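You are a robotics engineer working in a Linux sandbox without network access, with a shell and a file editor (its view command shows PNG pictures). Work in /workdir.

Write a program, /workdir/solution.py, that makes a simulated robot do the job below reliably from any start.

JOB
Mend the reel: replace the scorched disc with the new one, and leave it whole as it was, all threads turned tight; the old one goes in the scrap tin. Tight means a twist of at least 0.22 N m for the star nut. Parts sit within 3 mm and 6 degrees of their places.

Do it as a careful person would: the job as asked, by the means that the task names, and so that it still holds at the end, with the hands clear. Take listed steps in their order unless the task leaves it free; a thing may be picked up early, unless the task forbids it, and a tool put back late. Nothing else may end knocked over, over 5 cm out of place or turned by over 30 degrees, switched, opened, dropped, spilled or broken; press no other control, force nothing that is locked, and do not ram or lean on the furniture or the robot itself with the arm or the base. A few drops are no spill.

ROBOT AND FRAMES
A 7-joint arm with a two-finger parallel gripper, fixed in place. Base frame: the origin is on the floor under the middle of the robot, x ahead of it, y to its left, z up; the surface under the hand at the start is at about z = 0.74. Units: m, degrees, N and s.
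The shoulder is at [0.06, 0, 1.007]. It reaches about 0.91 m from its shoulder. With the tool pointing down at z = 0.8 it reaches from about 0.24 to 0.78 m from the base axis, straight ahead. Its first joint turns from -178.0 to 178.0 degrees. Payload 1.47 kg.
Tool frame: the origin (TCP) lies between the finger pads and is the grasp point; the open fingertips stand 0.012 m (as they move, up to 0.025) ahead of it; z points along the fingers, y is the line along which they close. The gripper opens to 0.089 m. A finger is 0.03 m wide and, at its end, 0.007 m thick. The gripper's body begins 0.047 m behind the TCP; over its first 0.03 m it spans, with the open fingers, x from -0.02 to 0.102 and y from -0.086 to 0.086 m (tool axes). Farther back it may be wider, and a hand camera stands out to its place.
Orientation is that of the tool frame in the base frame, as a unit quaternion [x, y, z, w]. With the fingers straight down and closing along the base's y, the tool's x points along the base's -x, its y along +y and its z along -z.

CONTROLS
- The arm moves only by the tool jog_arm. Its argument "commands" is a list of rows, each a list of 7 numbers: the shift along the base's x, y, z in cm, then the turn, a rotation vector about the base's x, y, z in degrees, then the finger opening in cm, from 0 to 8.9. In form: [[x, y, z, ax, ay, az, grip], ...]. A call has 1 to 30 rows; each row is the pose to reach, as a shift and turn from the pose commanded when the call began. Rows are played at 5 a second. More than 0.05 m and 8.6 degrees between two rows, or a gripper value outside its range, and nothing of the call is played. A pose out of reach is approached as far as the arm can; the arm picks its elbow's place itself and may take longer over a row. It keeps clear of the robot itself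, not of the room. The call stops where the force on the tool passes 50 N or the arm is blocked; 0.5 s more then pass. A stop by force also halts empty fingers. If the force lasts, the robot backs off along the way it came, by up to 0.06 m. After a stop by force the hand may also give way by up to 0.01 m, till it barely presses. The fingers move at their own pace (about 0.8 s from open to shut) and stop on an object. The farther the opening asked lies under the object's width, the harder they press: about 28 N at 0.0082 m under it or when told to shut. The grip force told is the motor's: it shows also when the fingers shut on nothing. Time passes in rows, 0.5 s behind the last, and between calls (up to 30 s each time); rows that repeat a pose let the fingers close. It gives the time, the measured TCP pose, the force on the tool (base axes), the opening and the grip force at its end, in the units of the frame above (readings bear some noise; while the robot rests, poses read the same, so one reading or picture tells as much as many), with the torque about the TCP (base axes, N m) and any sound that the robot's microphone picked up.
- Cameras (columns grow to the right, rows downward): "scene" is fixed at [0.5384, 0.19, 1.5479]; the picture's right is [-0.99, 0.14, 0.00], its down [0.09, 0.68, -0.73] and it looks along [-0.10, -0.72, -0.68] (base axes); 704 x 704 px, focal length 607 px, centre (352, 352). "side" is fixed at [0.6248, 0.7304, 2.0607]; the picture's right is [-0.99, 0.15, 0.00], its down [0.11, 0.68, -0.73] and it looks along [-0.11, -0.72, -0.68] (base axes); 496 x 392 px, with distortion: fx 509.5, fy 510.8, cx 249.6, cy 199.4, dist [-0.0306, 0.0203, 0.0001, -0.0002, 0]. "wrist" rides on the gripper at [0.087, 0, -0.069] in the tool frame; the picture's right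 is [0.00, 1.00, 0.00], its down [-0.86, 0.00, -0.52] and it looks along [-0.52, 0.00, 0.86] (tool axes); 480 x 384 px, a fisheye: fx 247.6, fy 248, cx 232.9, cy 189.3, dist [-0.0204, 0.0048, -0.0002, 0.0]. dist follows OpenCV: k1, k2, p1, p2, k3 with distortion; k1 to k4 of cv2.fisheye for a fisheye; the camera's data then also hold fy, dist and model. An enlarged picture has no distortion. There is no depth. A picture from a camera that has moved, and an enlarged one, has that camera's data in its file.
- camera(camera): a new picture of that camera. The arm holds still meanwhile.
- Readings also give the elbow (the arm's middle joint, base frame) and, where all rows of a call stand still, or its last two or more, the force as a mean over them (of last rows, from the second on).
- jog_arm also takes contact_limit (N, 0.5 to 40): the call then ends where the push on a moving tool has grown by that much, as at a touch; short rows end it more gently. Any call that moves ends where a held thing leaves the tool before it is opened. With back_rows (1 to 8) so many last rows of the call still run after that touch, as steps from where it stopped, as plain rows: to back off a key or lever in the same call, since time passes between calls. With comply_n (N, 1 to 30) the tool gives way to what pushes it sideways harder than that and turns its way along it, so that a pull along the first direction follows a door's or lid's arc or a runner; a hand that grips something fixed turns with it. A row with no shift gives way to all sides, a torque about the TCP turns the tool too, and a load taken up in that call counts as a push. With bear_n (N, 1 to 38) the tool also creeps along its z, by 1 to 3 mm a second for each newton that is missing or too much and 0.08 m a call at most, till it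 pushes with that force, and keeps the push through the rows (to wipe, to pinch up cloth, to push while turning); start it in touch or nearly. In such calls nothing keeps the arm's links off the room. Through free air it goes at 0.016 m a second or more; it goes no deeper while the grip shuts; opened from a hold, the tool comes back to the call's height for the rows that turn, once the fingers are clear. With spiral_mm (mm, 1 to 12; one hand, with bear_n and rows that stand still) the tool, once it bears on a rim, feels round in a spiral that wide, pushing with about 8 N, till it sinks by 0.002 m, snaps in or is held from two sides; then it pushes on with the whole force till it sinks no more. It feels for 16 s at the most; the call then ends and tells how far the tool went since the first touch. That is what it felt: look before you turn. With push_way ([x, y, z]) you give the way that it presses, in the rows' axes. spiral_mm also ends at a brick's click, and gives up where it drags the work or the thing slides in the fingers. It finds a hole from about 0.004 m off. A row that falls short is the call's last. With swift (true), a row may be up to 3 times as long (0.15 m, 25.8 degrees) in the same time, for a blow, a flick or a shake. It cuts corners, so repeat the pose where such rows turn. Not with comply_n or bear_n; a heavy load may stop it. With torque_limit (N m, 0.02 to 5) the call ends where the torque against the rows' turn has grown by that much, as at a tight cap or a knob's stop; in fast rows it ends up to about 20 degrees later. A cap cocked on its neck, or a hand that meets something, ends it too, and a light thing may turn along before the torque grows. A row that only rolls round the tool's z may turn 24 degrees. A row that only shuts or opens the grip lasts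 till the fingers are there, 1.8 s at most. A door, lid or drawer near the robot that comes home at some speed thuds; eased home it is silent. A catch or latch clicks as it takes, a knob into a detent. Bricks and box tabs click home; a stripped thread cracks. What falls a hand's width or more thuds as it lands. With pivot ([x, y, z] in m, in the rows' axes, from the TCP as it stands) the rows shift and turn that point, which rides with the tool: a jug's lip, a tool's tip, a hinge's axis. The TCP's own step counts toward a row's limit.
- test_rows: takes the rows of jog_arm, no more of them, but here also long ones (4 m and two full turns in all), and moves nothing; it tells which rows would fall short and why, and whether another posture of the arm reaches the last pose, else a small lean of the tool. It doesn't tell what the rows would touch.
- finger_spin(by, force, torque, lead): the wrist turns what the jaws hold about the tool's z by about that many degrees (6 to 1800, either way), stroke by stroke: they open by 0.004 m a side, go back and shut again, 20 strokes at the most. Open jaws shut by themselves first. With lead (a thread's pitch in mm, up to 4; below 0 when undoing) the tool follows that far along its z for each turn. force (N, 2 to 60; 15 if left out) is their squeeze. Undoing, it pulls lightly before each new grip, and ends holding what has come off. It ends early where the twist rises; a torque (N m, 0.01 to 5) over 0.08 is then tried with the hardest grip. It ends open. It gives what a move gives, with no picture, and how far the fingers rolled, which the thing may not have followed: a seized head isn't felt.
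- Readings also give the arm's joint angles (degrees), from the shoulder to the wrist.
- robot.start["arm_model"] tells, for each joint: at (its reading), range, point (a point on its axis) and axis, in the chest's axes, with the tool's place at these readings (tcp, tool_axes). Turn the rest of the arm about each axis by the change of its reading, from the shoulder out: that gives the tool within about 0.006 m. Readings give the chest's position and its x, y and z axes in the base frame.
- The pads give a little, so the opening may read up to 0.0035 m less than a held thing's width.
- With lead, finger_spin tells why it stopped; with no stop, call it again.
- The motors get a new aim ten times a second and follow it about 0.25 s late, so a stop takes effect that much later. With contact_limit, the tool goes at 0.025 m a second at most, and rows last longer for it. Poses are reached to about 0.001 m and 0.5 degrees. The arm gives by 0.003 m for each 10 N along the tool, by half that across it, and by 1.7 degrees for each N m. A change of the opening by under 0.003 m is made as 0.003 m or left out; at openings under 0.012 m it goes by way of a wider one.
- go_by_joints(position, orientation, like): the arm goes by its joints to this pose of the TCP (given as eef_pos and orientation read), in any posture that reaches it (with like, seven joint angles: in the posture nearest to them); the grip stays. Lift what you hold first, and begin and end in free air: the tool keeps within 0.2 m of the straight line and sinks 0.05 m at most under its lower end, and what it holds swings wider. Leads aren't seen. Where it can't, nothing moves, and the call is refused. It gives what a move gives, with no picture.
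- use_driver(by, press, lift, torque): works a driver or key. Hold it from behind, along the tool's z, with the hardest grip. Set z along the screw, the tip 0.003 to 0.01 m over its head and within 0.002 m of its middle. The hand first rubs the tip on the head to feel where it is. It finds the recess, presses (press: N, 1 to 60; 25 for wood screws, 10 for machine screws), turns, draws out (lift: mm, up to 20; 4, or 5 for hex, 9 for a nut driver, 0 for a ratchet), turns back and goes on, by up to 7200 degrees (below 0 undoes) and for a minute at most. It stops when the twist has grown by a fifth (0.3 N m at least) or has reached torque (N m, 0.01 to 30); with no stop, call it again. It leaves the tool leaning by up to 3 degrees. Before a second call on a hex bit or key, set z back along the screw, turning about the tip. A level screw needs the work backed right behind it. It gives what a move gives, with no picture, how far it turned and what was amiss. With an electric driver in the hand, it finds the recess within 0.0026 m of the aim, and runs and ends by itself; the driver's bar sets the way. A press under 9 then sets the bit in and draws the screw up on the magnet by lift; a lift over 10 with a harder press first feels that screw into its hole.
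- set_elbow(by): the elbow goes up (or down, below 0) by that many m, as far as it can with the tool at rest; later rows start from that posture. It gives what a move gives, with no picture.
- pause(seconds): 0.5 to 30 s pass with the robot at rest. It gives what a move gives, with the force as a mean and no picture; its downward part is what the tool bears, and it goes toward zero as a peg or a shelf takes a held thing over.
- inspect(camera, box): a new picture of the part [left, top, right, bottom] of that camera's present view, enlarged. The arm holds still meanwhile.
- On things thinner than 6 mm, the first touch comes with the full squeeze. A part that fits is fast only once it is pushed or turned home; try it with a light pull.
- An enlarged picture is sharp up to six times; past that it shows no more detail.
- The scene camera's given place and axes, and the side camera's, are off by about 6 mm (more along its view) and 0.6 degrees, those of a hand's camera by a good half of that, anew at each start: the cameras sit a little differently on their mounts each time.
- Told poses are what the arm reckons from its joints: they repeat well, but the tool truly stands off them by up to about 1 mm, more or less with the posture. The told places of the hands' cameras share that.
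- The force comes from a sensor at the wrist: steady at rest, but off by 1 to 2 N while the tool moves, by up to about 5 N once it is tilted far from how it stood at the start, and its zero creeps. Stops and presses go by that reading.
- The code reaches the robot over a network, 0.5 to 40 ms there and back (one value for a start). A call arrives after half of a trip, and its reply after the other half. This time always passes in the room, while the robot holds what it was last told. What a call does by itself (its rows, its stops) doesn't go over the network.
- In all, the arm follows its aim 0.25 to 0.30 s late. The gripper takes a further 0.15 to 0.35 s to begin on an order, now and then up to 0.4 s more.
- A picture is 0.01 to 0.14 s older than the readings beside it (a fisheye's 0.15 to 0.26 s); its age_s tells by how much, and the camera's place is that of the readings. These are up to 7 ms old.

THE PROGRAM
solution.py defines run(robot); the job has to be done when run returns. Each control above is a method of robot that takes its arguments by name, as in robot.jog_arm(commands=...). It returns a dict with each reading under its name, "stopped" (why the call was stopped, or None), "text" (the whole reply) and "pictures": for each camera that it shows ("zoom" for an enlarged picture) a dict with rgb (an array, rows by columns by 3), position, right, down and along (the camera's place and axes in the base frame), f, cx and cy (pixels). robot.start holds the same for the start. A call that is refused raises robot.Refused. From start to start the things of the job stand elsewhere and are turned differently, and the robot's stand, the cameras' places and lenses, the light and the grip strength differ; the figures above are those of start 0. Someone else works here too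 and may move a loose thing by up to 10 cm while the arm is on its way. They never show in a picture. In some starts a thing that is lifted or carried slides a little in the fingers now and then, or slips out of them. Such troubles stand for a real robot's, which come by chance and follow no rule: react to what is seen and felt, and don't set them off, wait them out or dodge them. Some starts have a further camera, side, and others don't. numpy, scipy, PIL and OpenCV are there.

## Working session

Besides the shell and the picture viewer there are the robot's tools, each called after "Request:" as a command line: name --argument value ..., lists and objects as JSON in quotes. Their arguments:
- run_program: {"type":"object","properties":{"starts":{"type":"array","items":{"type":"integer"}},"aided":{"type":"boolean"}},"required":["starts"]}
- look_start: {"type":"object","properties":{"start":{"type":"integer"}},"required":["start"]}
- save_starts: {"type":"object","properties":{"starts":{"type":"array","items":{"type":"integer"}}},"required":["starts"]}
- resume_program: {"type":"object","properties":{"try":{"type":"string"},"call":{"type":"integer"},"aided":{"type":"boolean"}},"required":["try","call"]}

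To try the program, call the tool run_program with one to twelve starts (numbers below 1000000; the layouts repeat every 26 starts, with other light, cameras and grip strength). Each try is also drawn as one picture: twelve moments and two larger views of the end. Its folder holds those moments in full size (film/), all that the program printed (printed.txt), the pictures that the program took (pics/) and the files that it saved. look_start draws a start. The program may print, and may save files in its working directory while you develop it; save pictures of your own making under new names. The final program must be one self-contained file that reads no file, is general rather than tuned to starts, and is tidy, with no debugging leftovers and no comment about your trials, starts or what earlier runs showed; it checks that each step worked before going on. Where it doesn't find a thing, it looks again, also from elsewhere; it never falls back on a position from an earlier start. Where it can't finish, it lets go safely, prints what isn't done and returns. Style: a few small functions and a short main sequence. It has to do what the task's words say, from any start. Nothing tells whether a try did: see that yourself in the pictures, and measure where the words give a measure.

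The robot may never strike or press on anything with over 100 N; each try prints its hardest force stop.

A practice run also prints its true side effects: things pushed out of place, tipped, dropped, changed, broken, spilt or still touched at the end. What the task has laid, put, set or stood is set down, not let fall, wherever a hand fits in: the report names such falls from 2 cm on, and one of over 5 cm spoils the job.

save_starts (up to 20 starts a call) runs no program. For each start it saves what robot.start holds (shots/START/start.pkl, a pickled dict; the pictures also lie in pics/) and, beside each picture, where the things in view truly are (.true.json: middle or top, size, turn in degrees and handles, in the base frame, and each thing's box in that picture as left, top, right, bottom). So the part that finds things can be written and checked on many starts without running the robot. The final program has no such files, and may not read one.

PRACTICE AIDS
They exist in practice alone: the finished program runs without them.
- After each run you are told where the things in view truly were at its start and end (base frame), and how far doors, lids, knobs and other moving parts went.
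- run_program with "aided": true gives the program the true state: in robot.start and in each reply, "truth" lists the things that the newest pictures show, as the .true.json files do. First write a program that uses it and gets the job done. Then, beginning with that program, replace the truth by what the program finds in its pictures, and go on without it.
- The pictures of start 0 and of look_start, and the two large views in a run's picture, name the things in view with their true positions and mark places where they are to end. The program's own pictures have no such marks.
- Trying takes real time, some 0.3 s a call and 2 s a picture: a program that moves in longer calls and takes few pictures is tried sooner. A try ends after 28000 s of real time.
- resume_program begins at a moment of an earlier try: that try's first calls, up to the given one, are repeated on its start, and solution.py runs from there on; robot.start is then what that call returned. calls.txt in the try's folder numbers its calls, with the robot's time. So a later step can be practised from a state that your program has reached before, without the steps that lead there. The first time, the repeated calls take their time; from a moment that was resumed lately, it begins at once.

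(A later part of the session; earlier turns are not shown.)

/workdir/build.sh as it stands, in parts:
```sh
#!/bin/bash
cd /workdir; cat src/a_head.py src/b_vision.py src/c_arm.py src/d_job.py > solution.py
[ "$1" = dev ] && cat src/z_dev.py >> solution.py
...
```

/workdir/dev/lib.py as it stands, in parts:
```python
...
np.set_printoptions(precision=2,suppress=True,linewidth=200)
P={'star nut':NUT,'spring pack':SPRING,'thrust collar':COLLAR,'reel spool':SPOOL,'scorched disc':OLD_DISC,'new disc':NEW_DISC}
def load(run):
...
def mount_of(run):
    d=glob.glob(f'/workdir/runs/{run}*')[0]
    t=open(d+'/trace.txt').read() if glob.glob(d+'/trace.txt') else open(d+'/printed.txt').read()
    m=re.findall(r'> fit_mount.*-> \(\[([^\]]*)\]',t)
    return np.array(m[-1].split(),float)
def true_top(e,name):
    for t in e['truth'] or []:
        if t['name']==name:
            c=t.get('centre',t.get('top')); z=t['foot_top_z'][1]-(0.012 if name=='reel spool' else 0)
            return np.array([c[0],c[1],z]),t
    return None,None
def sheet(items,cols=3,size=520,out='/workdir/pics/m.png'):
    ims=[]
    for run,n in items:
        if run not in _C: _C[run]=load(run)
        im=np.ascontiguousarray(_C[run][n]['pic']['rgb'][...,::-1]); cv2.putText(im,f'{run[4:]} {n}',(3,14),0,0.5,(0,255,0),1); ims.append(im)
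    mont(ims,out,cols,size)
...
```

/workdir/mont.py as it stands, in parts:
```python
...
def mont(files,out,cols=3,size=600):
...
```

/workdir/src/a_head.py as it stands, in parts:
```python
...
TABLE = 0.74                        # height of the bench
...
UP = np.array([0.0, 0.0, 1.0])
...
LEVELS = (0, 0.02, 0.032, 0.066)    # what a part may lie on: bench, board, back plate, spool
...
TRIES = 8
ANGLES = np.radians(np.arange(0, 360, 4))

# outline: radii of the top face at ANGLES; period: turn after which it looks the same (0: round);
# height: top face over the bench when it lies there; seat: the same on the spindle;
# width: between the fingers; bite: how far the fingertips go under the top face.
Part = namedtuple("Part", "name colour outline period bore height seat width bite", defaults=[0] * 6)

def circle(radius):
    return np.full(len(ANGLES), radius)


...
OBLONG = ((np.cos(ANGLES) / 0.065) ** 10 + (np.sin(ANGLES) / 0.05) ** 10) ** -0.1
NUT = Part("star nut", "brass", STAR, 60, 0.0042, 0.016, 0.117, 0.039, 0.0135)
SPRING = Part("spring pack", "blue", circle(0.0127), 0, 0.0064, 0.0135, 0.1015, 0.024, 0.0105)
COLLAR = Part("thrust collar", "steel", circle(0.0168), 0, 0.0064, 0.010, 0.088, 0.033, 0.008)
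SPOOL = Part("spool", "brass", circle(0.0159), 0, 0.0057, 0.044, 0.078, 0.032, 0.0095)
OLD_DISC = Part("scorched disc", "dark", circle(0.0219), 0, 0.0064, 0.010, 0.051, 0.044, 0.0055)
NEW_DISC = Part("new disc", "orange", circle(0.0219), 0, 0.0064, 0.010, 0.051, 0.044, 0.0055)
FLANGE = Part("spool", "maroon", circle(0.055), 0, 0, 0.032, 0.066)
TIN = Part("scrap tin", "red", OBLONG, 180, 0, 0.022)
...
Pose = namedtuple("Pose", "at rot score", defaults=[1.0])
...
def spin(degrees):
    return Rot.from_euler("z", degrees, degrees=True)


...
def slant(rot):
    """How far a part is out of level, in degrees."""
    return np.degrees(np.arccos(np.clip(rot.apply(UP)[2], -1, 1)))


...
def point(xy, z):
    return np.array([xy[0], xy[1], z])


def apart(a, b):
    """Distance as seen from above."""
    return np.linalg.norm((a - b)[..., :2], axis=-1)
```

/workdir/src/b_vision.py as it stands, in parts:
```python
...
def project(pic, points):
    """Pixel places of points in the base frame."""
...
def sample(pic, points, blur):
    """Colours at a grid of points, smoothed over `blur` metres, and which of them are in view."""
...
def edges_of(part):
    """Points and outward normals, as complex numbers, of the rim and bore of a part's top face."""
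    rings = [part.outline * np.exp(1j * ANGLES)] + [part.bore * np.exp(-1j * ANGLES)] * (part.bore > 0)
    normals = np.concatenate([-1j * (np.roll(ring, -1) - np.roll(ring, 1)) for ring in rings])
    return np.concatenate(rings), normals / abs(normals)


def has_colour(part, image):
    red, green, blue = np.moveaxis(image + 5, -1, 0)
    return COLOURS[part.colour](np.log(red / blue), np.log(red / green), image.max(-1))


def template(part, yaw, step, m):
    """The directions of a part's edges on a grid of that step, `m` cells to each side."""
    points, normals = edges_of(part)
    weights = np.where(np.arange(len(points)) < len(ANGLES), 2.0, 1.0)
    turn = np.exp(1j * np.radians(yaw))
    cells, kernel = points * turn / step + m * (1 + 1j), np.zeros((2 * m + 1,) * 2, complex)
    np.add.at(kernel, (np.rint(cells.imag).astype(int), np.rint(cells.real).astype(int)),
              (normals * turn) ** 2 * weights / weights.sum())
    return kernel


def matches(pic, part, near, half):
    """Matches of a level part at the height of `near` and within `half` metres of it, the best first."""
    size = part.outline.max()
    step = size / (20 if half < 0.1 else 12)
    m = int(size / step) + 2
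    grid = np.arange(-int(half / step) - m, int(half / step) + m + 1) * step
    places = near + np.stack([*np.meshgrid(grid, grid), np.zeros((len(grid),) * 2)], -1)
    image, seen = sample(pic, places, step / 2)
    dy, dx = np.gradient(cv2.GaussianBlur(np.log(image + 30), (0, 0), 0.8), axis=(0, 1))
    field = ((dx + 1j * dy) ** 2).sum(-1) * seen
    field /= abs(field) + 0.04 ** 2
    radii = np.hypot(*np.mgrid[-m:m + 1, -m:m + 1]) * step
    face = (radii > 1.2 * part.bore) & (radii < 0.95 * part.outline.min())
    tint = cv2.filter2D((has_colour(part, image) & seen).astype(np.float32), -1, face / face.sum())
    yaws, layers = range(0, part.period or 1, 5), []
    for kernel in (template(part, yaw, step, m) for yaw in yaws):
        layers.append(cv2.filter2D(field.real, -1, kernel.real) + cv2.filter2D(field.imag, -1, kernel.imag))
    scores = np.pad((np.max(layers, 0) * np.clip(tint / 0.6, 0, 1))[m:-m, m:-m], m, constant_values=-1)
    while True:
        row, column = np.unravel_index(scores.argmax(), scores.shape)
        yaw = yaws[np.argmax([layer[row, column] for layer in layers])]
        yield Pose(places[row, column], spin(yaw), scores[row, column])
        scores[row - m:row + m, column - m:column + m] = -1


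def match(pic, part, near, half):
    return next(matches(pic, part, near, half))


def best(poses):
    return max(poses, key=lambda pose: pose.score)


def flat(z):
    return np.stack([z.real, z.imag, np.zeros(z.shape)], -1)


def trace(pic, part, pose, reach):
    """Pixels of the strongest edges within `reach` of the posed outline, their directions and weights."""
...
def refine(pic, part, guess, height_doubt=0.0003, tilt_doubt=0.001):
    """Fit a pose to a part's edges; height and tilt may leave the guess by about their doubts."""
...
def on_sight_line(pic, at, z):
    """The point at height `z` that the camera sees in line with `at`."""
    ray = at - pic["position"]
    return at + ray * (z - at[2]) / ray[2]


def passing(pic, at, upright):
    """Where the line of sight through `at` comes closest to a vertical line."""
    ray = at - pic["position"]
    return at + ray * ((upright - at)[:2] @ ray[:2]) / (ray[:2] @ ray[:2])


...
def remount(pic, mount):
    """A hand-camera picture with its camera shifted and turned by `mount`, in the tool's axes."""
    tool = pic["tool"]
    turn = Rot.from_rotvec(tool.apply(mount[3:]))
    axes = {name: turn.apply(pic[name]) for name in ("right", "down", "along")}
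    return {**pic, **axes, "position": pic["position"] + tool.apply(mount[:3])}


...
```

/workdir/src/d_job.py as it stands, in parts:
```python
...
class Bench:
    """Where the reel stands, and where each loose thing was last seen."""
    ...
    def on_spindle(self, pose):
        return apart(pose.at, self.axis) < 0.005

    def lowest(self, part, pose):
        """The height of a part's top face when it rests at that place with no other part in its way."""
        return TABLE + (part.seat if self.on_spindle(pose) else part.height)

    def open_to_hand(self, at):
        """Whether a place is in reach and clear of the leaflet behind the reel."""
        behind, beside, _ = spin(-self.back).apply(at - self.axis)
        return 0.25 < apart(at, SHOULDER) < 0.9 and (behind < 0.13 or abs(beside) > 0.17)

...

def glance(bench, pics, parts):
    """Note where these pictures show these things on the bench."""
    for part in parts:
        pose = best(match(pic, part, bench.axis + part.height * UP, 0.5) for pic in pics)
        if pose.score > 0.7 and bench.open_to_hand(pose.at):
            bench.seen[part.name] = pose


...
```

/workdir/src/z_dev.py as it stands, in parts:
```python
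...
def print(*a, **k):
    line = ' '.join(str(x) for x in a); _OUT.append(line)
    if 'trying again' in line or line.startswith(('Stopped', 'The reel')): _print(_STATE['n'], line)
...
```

```bash
cd /workdir; cat > dev/s1.py <<'E'
exec(open('/workdir/dev/lib.py').read())
items=[]
for run in ('018_start1','018_start13','018_start19','018_start22','018_start23','018_start4','018_start9'):
    L=load(run)
    z=[(n,e['who'],e['pic']['rgb'].shape) for n,e in L.items() if e['cam']=='wrist' and n>30 and e['pic'].get('model')!='fisheye']
    print(run,z)
    items+=[(run,n) for n,_,_ in z]
L=load('017_start17'); print([(n,e['who']) for n,e in L.items() if n<160])
E
python3 dev/s1.py; cat mont.py
```

```text
018_start1 [(97, '_job', (480, 480, 3)), (195, 'in_hand', (480, 480, 3)), (216, '_job', (480, 480, 3))]
018_start13 [(97, '_job', (480, 480, 3)), (113, '_job', (480, 480, 3)), (177, '_job', (480, 480, 3)), (304, 'in_hand', (480, 480, 3))]
018_start19 [(97, '_job', (480, 480, 3)), (195, 'in_hand', (480, 480, 3)), (216, '_job', (480, 480, 3))]
018_start22 [(97, '_job', (480, 480, 3)), (164, 'in_hand', (480, 480, 3)), (237, 'in_hand', (480, 480, 3)), (308, '_job', (480, 480, 3)), (366, '_job', (480, 480, 3))]
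018_start23 [(125, '_job', (480, 480, 3)), (190, '_job', (480, 480, 3))]
018_start4 [(130, '_job', (480, 480, 3)), (197, 'in_hand', (480, 480, 3)), (257, '_job', (480, 480, 3))]
018_start9 [(125, '_job', (480, 480, 3)), (180, '_job', (480, 480, 3)), (224, '_job', (480, 480, 3)), (290, 'in_hand', (480, 480, 3))]
[(2, 'reel_guesses'), (4, 'reel_guesses'), (6, 'reel_guesses'), (10, 'survey'), (13, 'survey'), (16, 'survey'), (19, 'survey'), (22, 'survey'), (25, 'sightings'), (28, 'close_look'), (98, 'sightings'), (103, 'close_look'), (107, 'guesses'), (111, 'sightings'), (114, 'close_look'), (118, 'sightings'), (123, 'close_look'), (133, 'sightings'), (136, 'close_look'), (145, 'in_hand'), (153, 'sightings'), (156, 'close_look')]
import sys,cv2,numpy as np
def mont(files,out,cols=3,size=600):
    ims=[]
    for f in files:
        im=cv2.imread(f) if isinstance(f,str) else f
        s=size/max(im.shape[:2]); im=cv2.resize(im,None,fx=s,fy=s,interpolation=cv2.INTER_CUBIC if s>1 else cv2.INTER_AREA)
        if isinstance(f,str): cv2.putText(im,f.split('/')[-1][:24],(3,14),0,0.5,(0,255,0),1)
        ims.append(im)
    H=max(i.shape[0] for i in ims);W=max(i.shape[1] for i in ims)
    rows=(len(ims)+cols-1)//cols
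    o=np.zeros((rows*H,cols*W,3),np.uint8)
    for k,i in enumerate(ims): o[k//cols*H:k//cols*H+i.shape[0],k%cols*W:k%cols*W+i.shape[1]]=i
    cv2.imwrite(out,o)
if __name__=='__main__':
    mont(sys.argv[4:],sys.argv[1],int(sys.argv[2]),int(sys.argv[3]))
```

```bash
cd /workdir; cat > dev/s1.py <<'E'
exec(open('/workdir/dev/lib.py').read())
sheet([('018_start1',97),('018_start13',113),('018_start22',97),('018_start22',308),('018_start22',366),('018_start23',190),('018_start4',130),('018_start4',257),('018_start9',180),('018_start9',224),('017_start17',136),('017_start17',28)],4,400)
E
python3 dev/s1.py
```

```text
(no output)
```

View /workdir/pics/m.png

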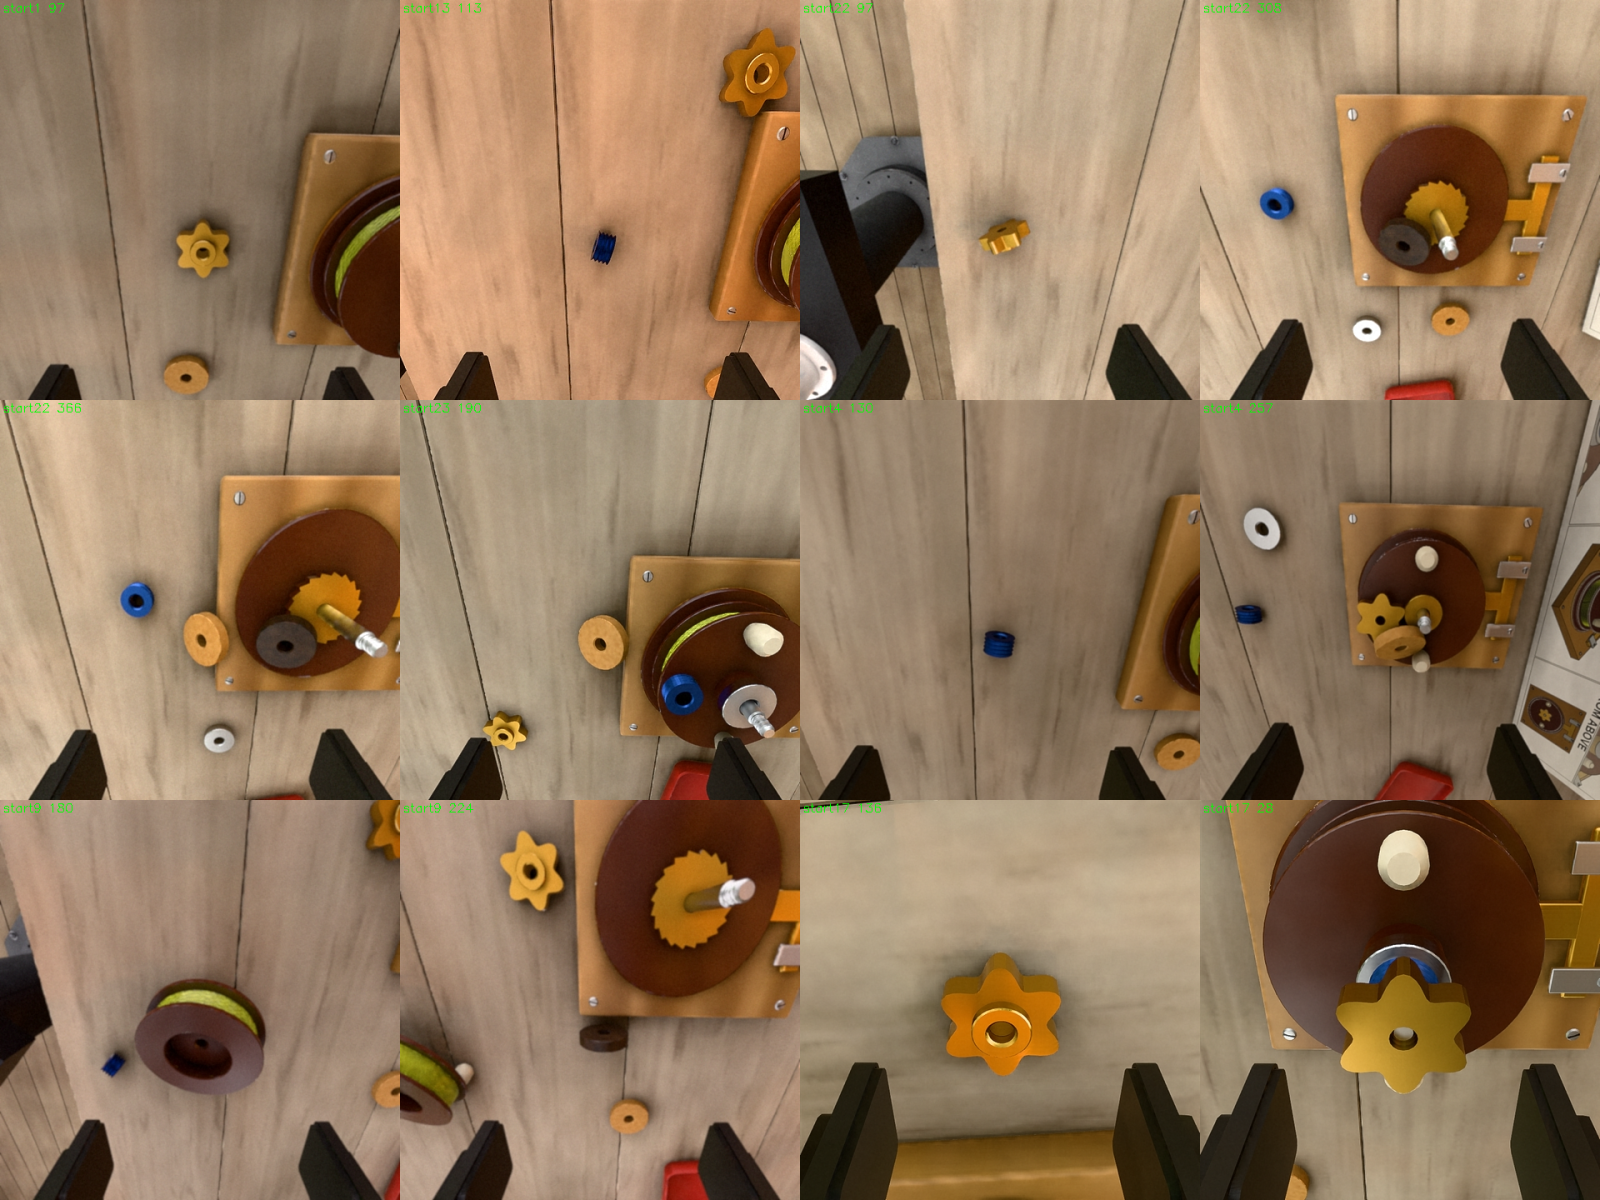

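```bash
cd /workdir; cp -r src dev/src_v2; cat > dev/s2.py <<'E'
exec(open('/workdir/dev/lib.py').read())
ims=[]
for run,ns in (('017_start17',(103,114,123,136,145,156)),):
    L=load(run); m=mount_of(run)
    for n in ns:
        e=L[n]; pic=remount(e['pic'],m); top,t=true_top(e,'star nut')
        if top is None: continue
        g=np.arange(-.028,.028,.0001); pl=top+np.stack([*np.meshgrid(g,g),np.zeros((len(g),)*2)],-1)
        im,_=sample(pic,pl,0); im=np.ascontiguousarray(im[...,::-1].astype(np.uint8))
        best_=max(((match(pic,Part('b','brass',circle(r),0,b),top,.005).score,r,b) for r in np.arange(.009,.0115,.0002) for b in (0,.0045,.005,.0055,.006)))
        print(n,t['tilt'],top*1000,best_, match(pic,NUT,top,.006))
        ims.append(im)
mont(ims,'pics/m.png',3,500)
E
python3 dev/s2.py
```

```text
103 180 [535. 331. 756.] (np.float32(0.72287667), np.float64(0.009), 0.0055) Pose(at=array([0.53, 0.33, 0.76]), rot=Rotation.from_matrix(array([[ 0.82, -0.57,  0.  ],
                            [ 0.57,  0.82,  0.  ],
                            [ 0.  ,  0.  ,  1.  ]])), score=np.float32(0.7419462))
114 180 [535. 331. 756.] (np.float32(0.7379177), np.float64(0.009), 0.0055) Pose(at=array([0.53, 0.33, 0.76]), rot=Rotation.from_matrix(array([[ 0.82, -0.57,  0.  ],
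                            [ 0.57,  0.82,  0.  ],
                            [ 0.  ,  0.  ,  1.  ]])), score=np.float32(0.75084245))
123 180 [535. 331. 756.] (np.float32(0.7471614), np.float64(0.009), 0.0055) Pose(at=array([0.53, 0.33, 0.76]), rot=Rotation.from_matrix(array([[ 0.82, -0.57,  0.  ],
                            [ 0.57,  0.82,  0.  ],
                            [ 0.  ,  0.  ,  1.  ]])), score=np.float32(0.74734354))
136 180 [522. 309. 756.] (np.float32(0.79938364), np.float64(0.009), 0.0055) Pose(at=array([0.52, 0.31, 0.76]), rot=Rotation.from_matrix(array([[ 0.57, -0.82,  0.  ],
                            [ 0.82,  0.57,  0.  ],
                            [ 0.  ,  0.  ,  1.  ]])), score=np.float32(0.75360024))
145 180 [510. 297. 786.] (np.float32(0.6946696), np.float64(0.0092), 0.0055) Pose(at=array([0.51, 0.3 , 0.79]), rot=Rotation.from_matrix(array([[ 0.94, -0.34,  0.  ],
                            [ 0.34,  0.94,  0.  ],
                            [ 0.  ,  0.  ,  1.  ]])), score=np.float32(0.46597576))
156 180 [510. 294. 756.] (np.float32(0.69316715), np.float64(0.010600000000000004), 0.006) Pose(at=array([0.51, 0.3 , 0.76]), rot=Rotation.from_matrix(array([[ 0.87, -0.5 ,  0.  ],
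                            [ 0.5 ,  0.87,  0.  ],
                            [ 0.  ,  0.  ,  1.  ]])), score=np.float32(0.68968904))
```

View /workdir/pics/m.png

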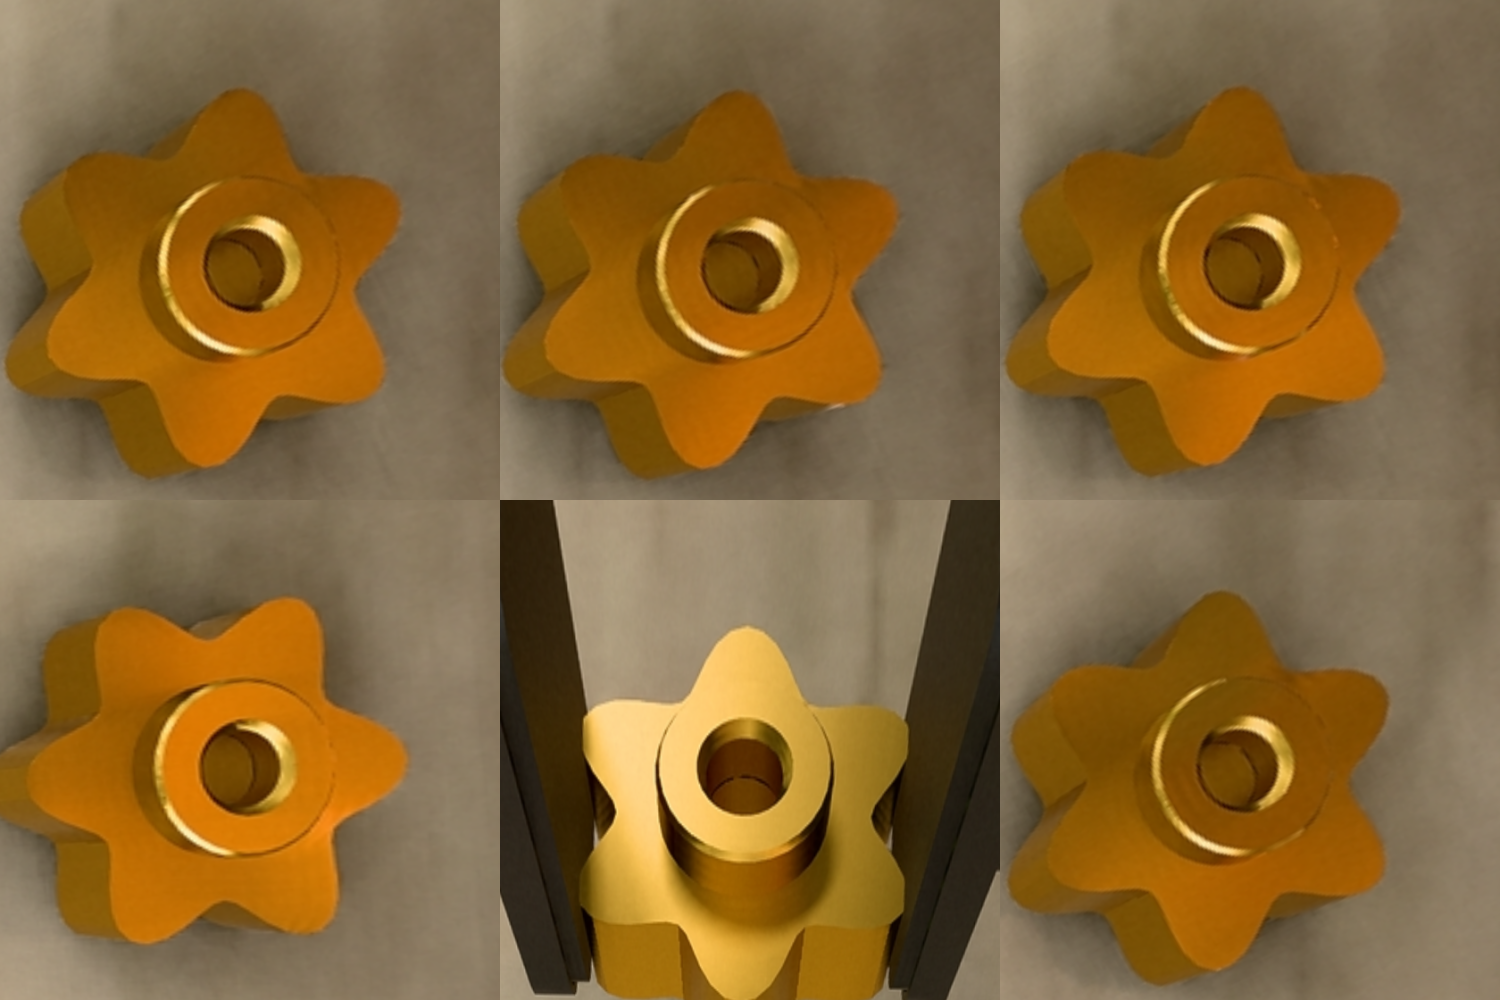

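```bash
cd /workdir; python3 - <<'E'
import re
p='src/b_vision.py'; s=open(p).read()
a=s.index('def template('); b=s.index('def best(')
new='''def template(part, rot, view, step, m):
    """A part's edge directions and body as seen along `view`, on a level grid of `m` cells to each side."""
    points, normals = edges_of(part)
    weights = np.where(np.arange(len(points)) < len(ANGLES), 2.0, 1.0)
    places, tangents = rot.apply(flat(points)), rot.apply(flat(1j * normals))
    if slant(rot) > 1:
        wall = (weights > 1) & (rot.apply(flat(normals)) @ view < 0)
        places = np.vstack([places, places[wall] - rot.apply(part.wall * UP)])
        tangents, weights = np.vstack([tangents, tangents[wall]]), np.r_[weights, weights[wall]]
    places, tangents = [(v - v[:, 2:] / view[2] * view)[:, :2] for v in (places, tangents)]
    cells, tangents = np.clip(np.rint(places / step) + m, 0, 2 * m).astype(np.int32), tangents @ [1, 1j] + 1e-9
    edges, body = np.zeros((2 * m + 1,) * 2, complex), np.zeros((2 * m + 1,) * 2)
    np.add.at(edges, (cells[:, 1], cells[:, 0]), -tangents ** 2 / abs(tangents) * weights / (weights @ abs(tangents)))
    cv2.fillConvexPoly(body, cv2.convexHull(cells), 1)
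    return edges, body / body.sum()


def matches(pic, part, near, half, tilted=False):
    """Matches of a part at the height of `near` and within `half` metres of it, the best first."""
    size, view = part.outline.max(), near - pic["position"]
    step = size / (20 if half < 0.05 else 12)
    m = int((1 + 0.6 * tilted) * size / step) + 2
    grid = np.arange(-int(half / step) - m, int(half / step) + m + 1) * step
    places = near + np.stack([*np.meshgrid(grid, grid), np.zeros((len(grid),) * 2)], -1)
    image, seen = sample(pic, places, step / 2)
    dy, dx = np.gradient(cv2.GaussianBlur(np.log(image + 30), (0, 0), 0.8), axis=(0, 1))
    field = ((dx + 1j * dy) ** 2).sum(-1) * seen
    field /= abs(field) + 0.04 ** 2
    tint = (has_colour(part, image) & seen).astype(np.float32)
    turns = [rot for rot in TILTS if rot.apply(UP) @ view < 0] if tilted else spins(part)
    scores, chosen = np.full(seen.shape, -1.0), np.zeros(seen.shape, int)
    for n, rot in enumerate(turns):
        edges, body = template(part, rot, view, step, m)
        layer = cv2.filter2D(field.real, -1, edges.real) + cv2.filter2D(field.imag, -1, edges.imag)
        layer *= np.clip(cv2.filter2D(tint, -1, body) / 0.5, 0, 1)
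        scores, chosen = np.maximum(scores, layer), np.where(layer > scores, n, chosen)
    scores = np.pad(scores[m:-m, m:-m], m, constant_values=-1)
    while True:
        row, column = np.unravel_index(scores.argmax(), scores.shape)
        yield Pose(places[row, column], turns[chosen[row, column]], scores[row, column])
        scores[max(row - m, 0):row + m, max(column - m, 0):column + m] = -1


def spins(part):
    return [spin(yaw) for yaw in range(0, part.period or 1, 5)]


def match(pic, part, near, half, tilted=False):
    return next(matches(pic, part, near, half, tilted))


'''
s=s[:a]+new+s[b:]; open(p,'w').write(s)
p='src/a_head.py'; s=open(p).read()
s=s.replace('''width bite", defaults=[0] * 6)''','''width bite wall", defaults=[0] * 7)''')
s=s.replace('0.039, 0.0135)','0.039, 0.0135, 0.010)').replace('0.024, 0.0105)','0.024, 0.0105, 0.0135)').replace('0.033, 0.008)','0.033, 0.008, 0.010)').replace('0.032, 0.0095)','0.032, 0.0095, 0.012)').replace('0.044, 0.0055)','0.044, 0.0055, 0.010)')
s=s.replace('''ANGLES = np.radians(np.arange(0, 360, 4))
''','''ANGLES = np.radians(np.arange(0, 360, 4))
TILTS = [Rot.from_euler("ZYZ", [towards, tilt, 30], degrees=True)
         for tilt in (20, 32, 45, 90) for towards in range(0, 360, 15)]
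''')
s=s.replace('''FLANGE = Part(''','''BOSS = Part("star nut", "brass", circle(0.0092), 0, 0.0055, 0.016)
FLANGE = Part(''')
open(p,'w').write(s)
E
cat > dev/s3.py <<'E'
exec(open('/workdir/dev/lib.py').read())
cases=[('018_start13',113,'spring pack'),('018_start22',97,'star nut'),('018_start22',308,'scorched disc'),('018_start22',366,'new disc'),('018_start22',366,'scorched disc'),('018_start23',190,'new disc'),('018_start4',130,'spring pack'),('018_start4',257,'new disc'),('018_start9',224,'scorched disc'),('018_start13',177,'reel spool')]
ims=[]
for run,n,name in cases:
    e=load(run)[n]; pic=remount(e['pic'],mount_of(run)); part=P[name]; top,t=true_top(e,name); c=np.array(t['centre'])
    print(run,n,name,c*1000,'tilt',t['tilt'],'yaw',t['yaw'])
    t0=time.time()
    for tilted in (False,True):
        found=sorted([p for lv in LEVELS for p in islice(matches(pic,part,point(c,TABLE+lv+(part.outline.max() if tilted else part.height)),.1,tilted),2)],key=lambda p:-p.score)[:5]
        print('   ',[('%.2f'%p.score,int(1000*apart(on_sight_line(pic,p.at,c[2]),c)),int(1000*(p.at[2]-c[2])),int(slant(p.rot))) for p in found],'%.1fs'%(time.time()-t0))
    im=np.ascontiguousarray(pic['rgb'][...,::-1]); p=found[0]
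    for d in (0,part.wall):
        for u in project(pic,p.at+p.rot.apply(flat(edges_of(part)[0])-d*UP)).astype(int)[::3]: im[np.clip(u[1],0,479),np.clip(u[0],0,479)]=(0,255,0) if d==0 else (0,0,255)
    u=project(pic,c).astype(int); ims.append(im[max(0,u[1]-70):u[1]+70,max(0,u[0]-70):u[0]+70])
mont(ims,'pics/m.png',5,320)
E
python3 dev/s3.py
```

```text
018_start13 113 spring pack [484. 335. 752.] tilt 90 yaw -107.0
    [('0.59', 2, 1, 0), ('0.53', 2, 21, 0), ('0.46', 0, 33, 0), ('0.29', 3, 67, 0), ('0.04', 13, 1, 0)] 0.0s
    [('0.82', 6, 0, 90), ('0.77', 7, 20, 90), ('0.61', 8, 32, 90), ('0.33', 11, 66, 90), ('0.09', 16, 0, 90)] 3.8s
018_start22 97 star nut [336. 173. 760.] tilt 90 yaw -158.0
    [('0.39', 7, -4, 0), ('0.35', 7, 16, 0), ('0.33', 7, 28, 0), ('0.32', 8, 62, 0), ('0.27', 98, 28, 0)] 0.2s
    [('0.93', 176, 34, 90), ('0.90', 172, 34, 90), ('0.87', 188, 68, 90), ('0.87', 187, 68, 90), ('0.85', 161, 22, 90)] 1.3s
018_start22 308 scorched disc [635. 227. 782.] tilt 26 yaw -92.0
    [('0.84', 3, 0, 0), ('0.83', 3, -12, 0), ('0.72', 3, -32, 0), ('0.60', 2, 34, 0), ('0.40', 92, 0, 0)] 0.0s
    [('0.86', 3, 0, 20), ('0.84', 3, -20, 19), ('0.80', 45, 11, 90), ('0.80', 169, 45, 90), ('0.79', 43, 45, 90)] 1.2s
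018_start22 366 new disc [575. 220. 759.] tilt 45 yaw -77.0
    [('0.68', 2, -9, 0), ('0.68', 1, 11, 0), ('0.65', 2, 23, 0), ('0.40', 100, 57, 0), ('0.38', 1, 57, 0)] 0.0s
    [('0.90', 52, 34, 90), ('0.90', 46, 2, 90), ('0.90', 50, 22, 90), ('0.86', 57, 68, 90), ('0.86', 3, 2, 45)] 1.2s
018_start22 366 scorched disc [636. 226. 782.] tilt 26 yaw -92.0
    [('0.89', 4, 0, 0), ('0.85', 4, -12, 0), ('0.74', 2, -32, 0), ('0.74', 3, 34, 0), ('0.41', 108, 0, 0)] 0.0s
    [('0.92', 4, 0, 20), ('0.91', 155, 45, 90), ('0.88', 4, -20, 19), ('0.88', 139, 11, 90), ('0.87', 3, 11, 20)] 1.2s
018_start23 190 new disc [ 481. -319.  756.] tilt 32 yaw -71.0
    [('0.83', 1, -6, 0), ('0.79', 2, 14, 0), ('0.74', 1, 26, 0), ('0.46', 126, 60, 0), ('0.44', 2, 60, 0)] 0.0s
    [('0.90', 60, 71, 90), ('0.89', 51, 37, 90), ('0.89', 1, 5, 31), ('0.88', 50, 25, 90), ('0.85', 47, 5, 90)] 1.2s
018_start4 130 spring pack [474. 226. 752.] tilt 90 yaw 173.0
    [('0.67', 4, 21, 0), ('0.67', 4, 33, 0), ('0.64', 2, 1, 0), ('0.49', 6, 67, 0), ('0.07', 12, 1, 0)] 0.1s
    [('0.72', 4, 20, 19), ('0.70', 3, 0, 19), ('0.69', 3, 32, 19), ('0.39', 7, 66, 19), ('0.15', 23, 0, 90)] 3.8s
018_start4 257 new disc [641. 226. 825.] tilt 45 yaw 16.0
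    [('0.58', 5, -8, 0), ('0.47', 4, -42, 0), ('0.45', 33, -74, 0), ('0.43', 25, -8, 0), ('0.42', 28, -54, 0)] 0.0s
    [('0.85', 53, -63, 90), ('0.83', 52, -43, 90), ('0.81', 53, -31, 90), ('0.75', 50, 2, 90), ('0.75', 56, -43, 90)] 1.1s
018_start9 224 scorched disc [ 500. -357.  762.] tilt 90 yaw 135.0
    [('0.53', 7, 8, 0), ('0.51', 4, -12, 0), ('0.49', 8, 20, 0), ('0.40', 8, 54, 0), ('0.38', 89, 20, 0)] 0.0s
    [('0.76', 34, 0, 90), ('0.75', 126, 19, 90), ('0.74', 34, 19, 90), ('0.74', 126, 31, 90), ('0.72', 34, 31, 90)] 1.1s
018_start13 177 reel spool [525. 245. 774.] tilt 6 yaw -89.0
    [('0.96', 9, 10, 0), ('0.89', 103, 30, 0), ('0.88', 101, 42, 0), ('0.87', 9, 30, 0), ('0.70', 7, 42, 0)] 0.0s
    [('0.95', 66, -18, 90), ('0.95', 114, 13, 90), ('0.95', 114, 1, 90), ('0.95', 113, -18, 90), ('0.94', 66, 1, 90)] 1.5s
```

View /workdir/pics/m.png

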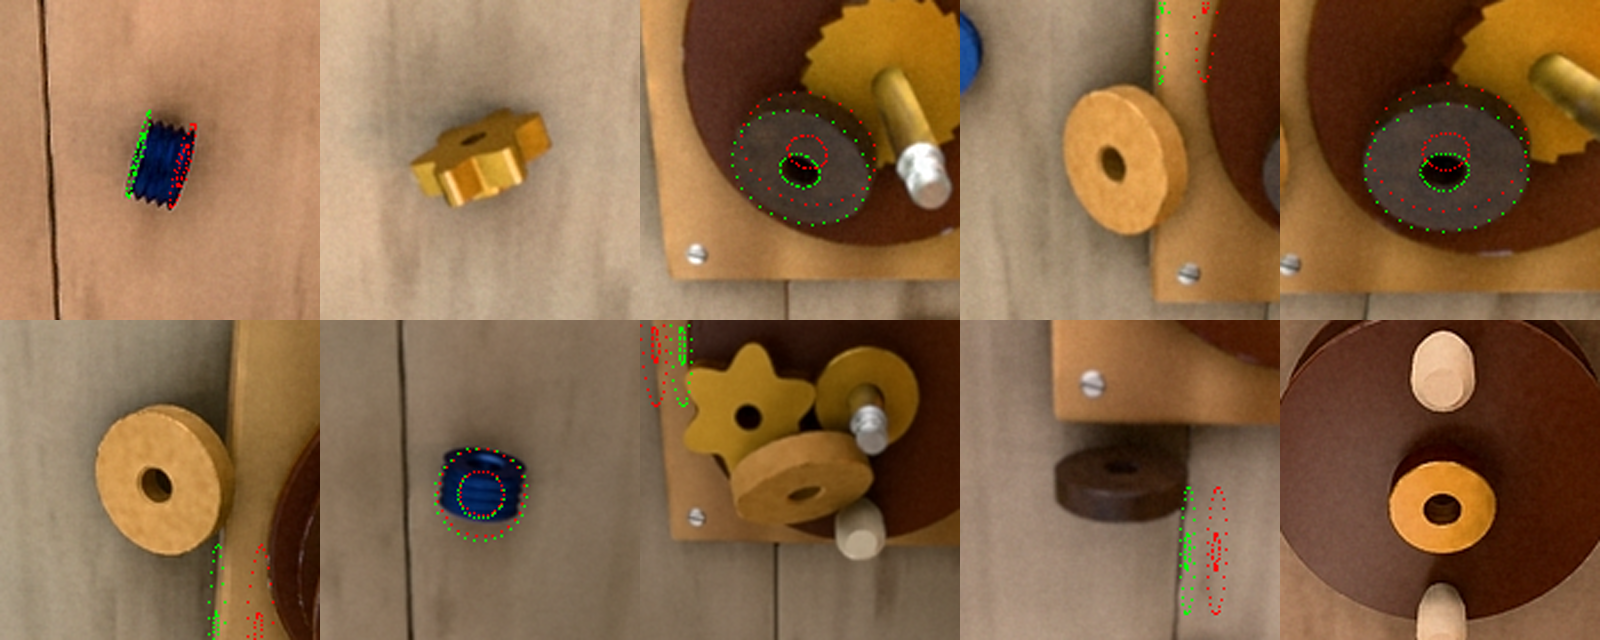

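```bash
cd /workdir; python3 - <<'E'
p='src/b_vision.py'; s=open(p).read()
s=s.replace("turns = [rot for rot in TILTS if rot.apply(UP) @ view < 0] if tilted else spins(part)","turns = [rot for rot in TILTS if rot.apply(UP) @ view < -0.38 * np.linalg.norm(view)] if tilted else spins(part)")
s=s.replace("step = size / (20 if half < 0.05 else 12)","step = size / (20 if half < 0.1 else 12)")
open(p,'w').write(s)
p='src/d_job.py'; s=open(p).read()
a=s.index('    def lowest('); b=s.index('    def open_to_hand')
s=s[:a]+'''    def floor(self, part, at):
        """How high over the bench the spool, back plate or board is that bears a part at that place."""
        behind, beside, _ = spin(-self.back).apply(at - self.axis)
        spool = self.seen[SPOOL.name].at
        if part is not SPOOL and apart(at, spool) < 0.055:
            return spool[2] - SPOOL.wall - TABLE
        return 0.032 if apart(at, self.axis) < 0.06 else 0.02 * (abs(behind - 0.015) < 0.09 and abs(beside) < 0.08)

'''+s[b:]
a=s.index('def glance(')
s=s[:a]+'''def resting(pic, bench, part, near, half):
    """Matches of a level part that lies on something or is threaded on the spindle, the best first."""
    found = [pose for level in LEVELS
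             for pose in islice(matches(pic, part, point(near, TABLE + level + part.height), half), 3)
             if abs(bench.floor(part, pose.at) - level) < 0.006 and apart(pose.at, bench.axis) > 0.004 + part.width / 2]
    if part.bore and apart(near, bench.axis) < 1.5 * half:
        found.append(best(match(pic, part, bench.axis + height * UP, 0.003)
                          for height in np.arange(part.seat, NUT.seat + part.height, 0.006)))
    return sorted((pose for pose in found if bench.open_to_hand(pose.at)), key=lambda pose: -pose.score)


'''+s[a:]
open(p,'w').write(s)
E
cat > dev/mk_looks.py <<'E'
exec(open('/workdir/dev/lib.py').read())
# every hover and close picture of some runs, with the part sought and the truth
out=[]
for run in sys.argv[2:]:
    L=load(run); m=mount_of(run); txt=open(f'/workdir/runs/{run}/trace.txt').read().split('\n')
    TR=pickle.load(open(f'/workdir/runs/{run}/tr.pkl','rb'))
    g=[re.search(r'fit_mount.*Pose\(\[([^\]]*)\]',l) for l in txt]; axis=point(np.array([x for x in g if x][-1].group(1).split(),float)/1000,TABLE)
    knobs=[float(re.search(r'-> (\S+)',l).group(1)) for l in txt if '> knob_line' in l][1]
    name=None; pend=None
    for l in txt:
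        g=re.match(r'===== shift_part \(\.,\.,([a-z ]+),',l)
        if g: name={'spool':'reel spool'}.get(g.group(1),g.group(1))
        g=re.match(r'(\d+) inspect',l)
        if g and L[int(g.group(1))]['who'] in('sightings','close_look'):
            n=int(g.group(1)); e=L[n]; state={}
            for k in sorted([(x['n'],i,x['truth']) for i,x in enumerate(TR)]+[(x['n'],-1,x['truth']) for x in L.values()],key=lambda k:k[:2]):
                if k[0]<=n:
                    for t in k[2] or []: state[t['name']]=t
            pend=dict(run=run,n=n,who=e['who'],name=name,pic=remount(e['pic'],m),p=np.array(e['p']),axis=axis,knobs=knobs,state=state,inview=[t['name'] for t in e['truth'] or []]); pend['pic']['rgb']=cv2.imencode('.png',pend['pic']['rgb'])[1]; out.append(pend)
        if '> find_tin' in l and pend: pend['name']='tin'
pickle.dump(out,open(sys.argv[1],'wb')); print(len(out))
E
python3 dev/mk_looks.py dev/looks.pkl $(cd runs; ls -d 016_* 017_*)
cat > dev/s4.py <<'E'
exec(open('/workdir/dev/lib.py').read())
D=pickle.load(open('dev/looks.pkl','rb')); k=int(sys.argv[1]); rows=[]
def top_of(t,name): c=t['centre']; return np.array([c[0],c[1],t['foot_top_z'][1]-(0.012 if name=='reel spool' else 0)])
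for d in D[k::2]:
    if d['name']=='tin': continue
    pic={**d['pic'],'rgb':cv2.imdecode(d['pic']['rgb'],1)}; part=P[d['name']]; t=d['state'][d['name']]; top=top_of(t,d['name'])
    bench=Bench(Pose(d['axis']+NUT.seat*UP,spin(0)),d['knobs']); bench.seen['spool']=Pose(top_of(d['state']['reel spool'],'reel spool'),spin(0))
    half=.08 if d['who']=='sightings' else .025
    f=resting(pic,bench,part,d['p'],half)
    good=[p for p in f if np.linalg.norm(p.at-top)<.009]; bad=[p for p in f if np.linalg.norm(p.at-top)>=.009]
    r=dict(run=d['run'],n=d['n'],who=d['who'],name=d['name'],spindle=apart(top,d['axis'])<.005,off=apart(top,d['p']),tilt=t['tilt'],good=good[0].score if good else 0,bad=bad[0].score if bad else 0,badat=(bad[0].at-top)*1000 if bad else None)
    if d['who']=='close_look':
        for key,l in (('g',good),('b',bad)):
            if l:
                p=l[0]
                if bench.on_spindle(p): p=match(pic,part,passing(pic,p.at,bench.axis),.003)
                q=refine(pic,part,p); r[key+'r']=q.score; r[key+'e']=(q.at-top)*1000; r[key+'m']=p.score
    rows.append(r)
pickle.dump(rows,open(f'/tmp/s4_{k}.pkl','wb'))
E
cat > dev/s4r.py <<'E'
import pickle,numpy as np
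np.set_printoptions(precision=2,suppress=True,linewidth=200)
R=sum([pickle.load(open(f'/tmp/s4_{k}.pkl','rb')) for k in (0,1)],[])
for who in ('sightings','close_look'):
  for name in sorted({r['name'] for r in R}):
    for sp in (False,True):
        S=[r for r in R if r['who']==who and r['name']==name and r['spindle']==sp and r['good']>0 and r['tilt']<90]
        if not S: continue
        q=lambda k:np.percentile([r.get(k,0) for r in S],[0,50,100])
        print(who[:5],name[:8].ljust(8),'spindle' if sp else 'table  ',len(S),'good',q('good'),'bad',q('bad'),*(('ref',q('gr'),'badref',q('br'),'err',np.abs([r['ge'] for r in S]).max(0)) if who=='close_look' else ()))
for r in sorted(R,key=lambda r:(r['run'],r['n'])):
    if r['bad']>r['good']-.05 and r['bad']>.4 or (r['good']==0 and r['off']<.03): print({k:(round(float(v),2) if isinstance(v,(float,np.floating)) else v) for k,v in r.items()})
E
export OMP_NUM_THREADS=1; time (python3 dev/s4.py 0 & python3 dev/s4.py 1; wait); python3 dev/s4r.py
```

```text
Traceback (most recent call last):
  File "/workdir/dev/mk_looks.py", line 6, in <module>
    TR=pickle.load(open(f'/workdir/runs/{run}/tr.pkl','rb'))
                   ~~~~^^^^^^^^^^^^^^^^^^^^^^^^^^^^^^^^^^^^
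FileNotFoundError: [Errno 2] No such file or directory: '/workdir/runs/016_start10/tr.pkl'
Traceback (most recent call last):
Traceback (most recent call last):
  File "/workdir/dev/s4.py", line 2, in <module>
    D=pickle.load(open('dev/looks.pkl','rb')); k=int(sys.argv[1]); rows=[]
                  ~~~~^^^^^^^^^^^^^^^^^^^^^^
FileNotFoundError: [Errno 2] No such file or directory: 'dev/looks.pkl'
  File "/workdir/dev/s4.py", line 2, in <module>
    D=pickle.load(open('dev/looks.pkl','rb')); k=int(sys.argv[1]); rows=[]
                  ~~~~^^^^^^^^^^^^^^^^^^^^^^
FileNotFoundError: [Errno 2] No such file or directory: 'dev/looks.pkl'

real	0m0.343s
user	0m0.629s
sys	0m0.051s
Traceback (most recent call last):
  File "/workdir/dev/s4r.py", line 3, in <module>
    R=sum([pickle.load(open(f'/tmp/s4_{k}.pkl','rb')) for k in (0,1)],[])
                       ~~~~^^^^^^^^^^^^^^^^^^^^^^^^^
FileNotFoundError: [Errno 2] No such file or directory: '/tmp/s4_0.pkl'
```

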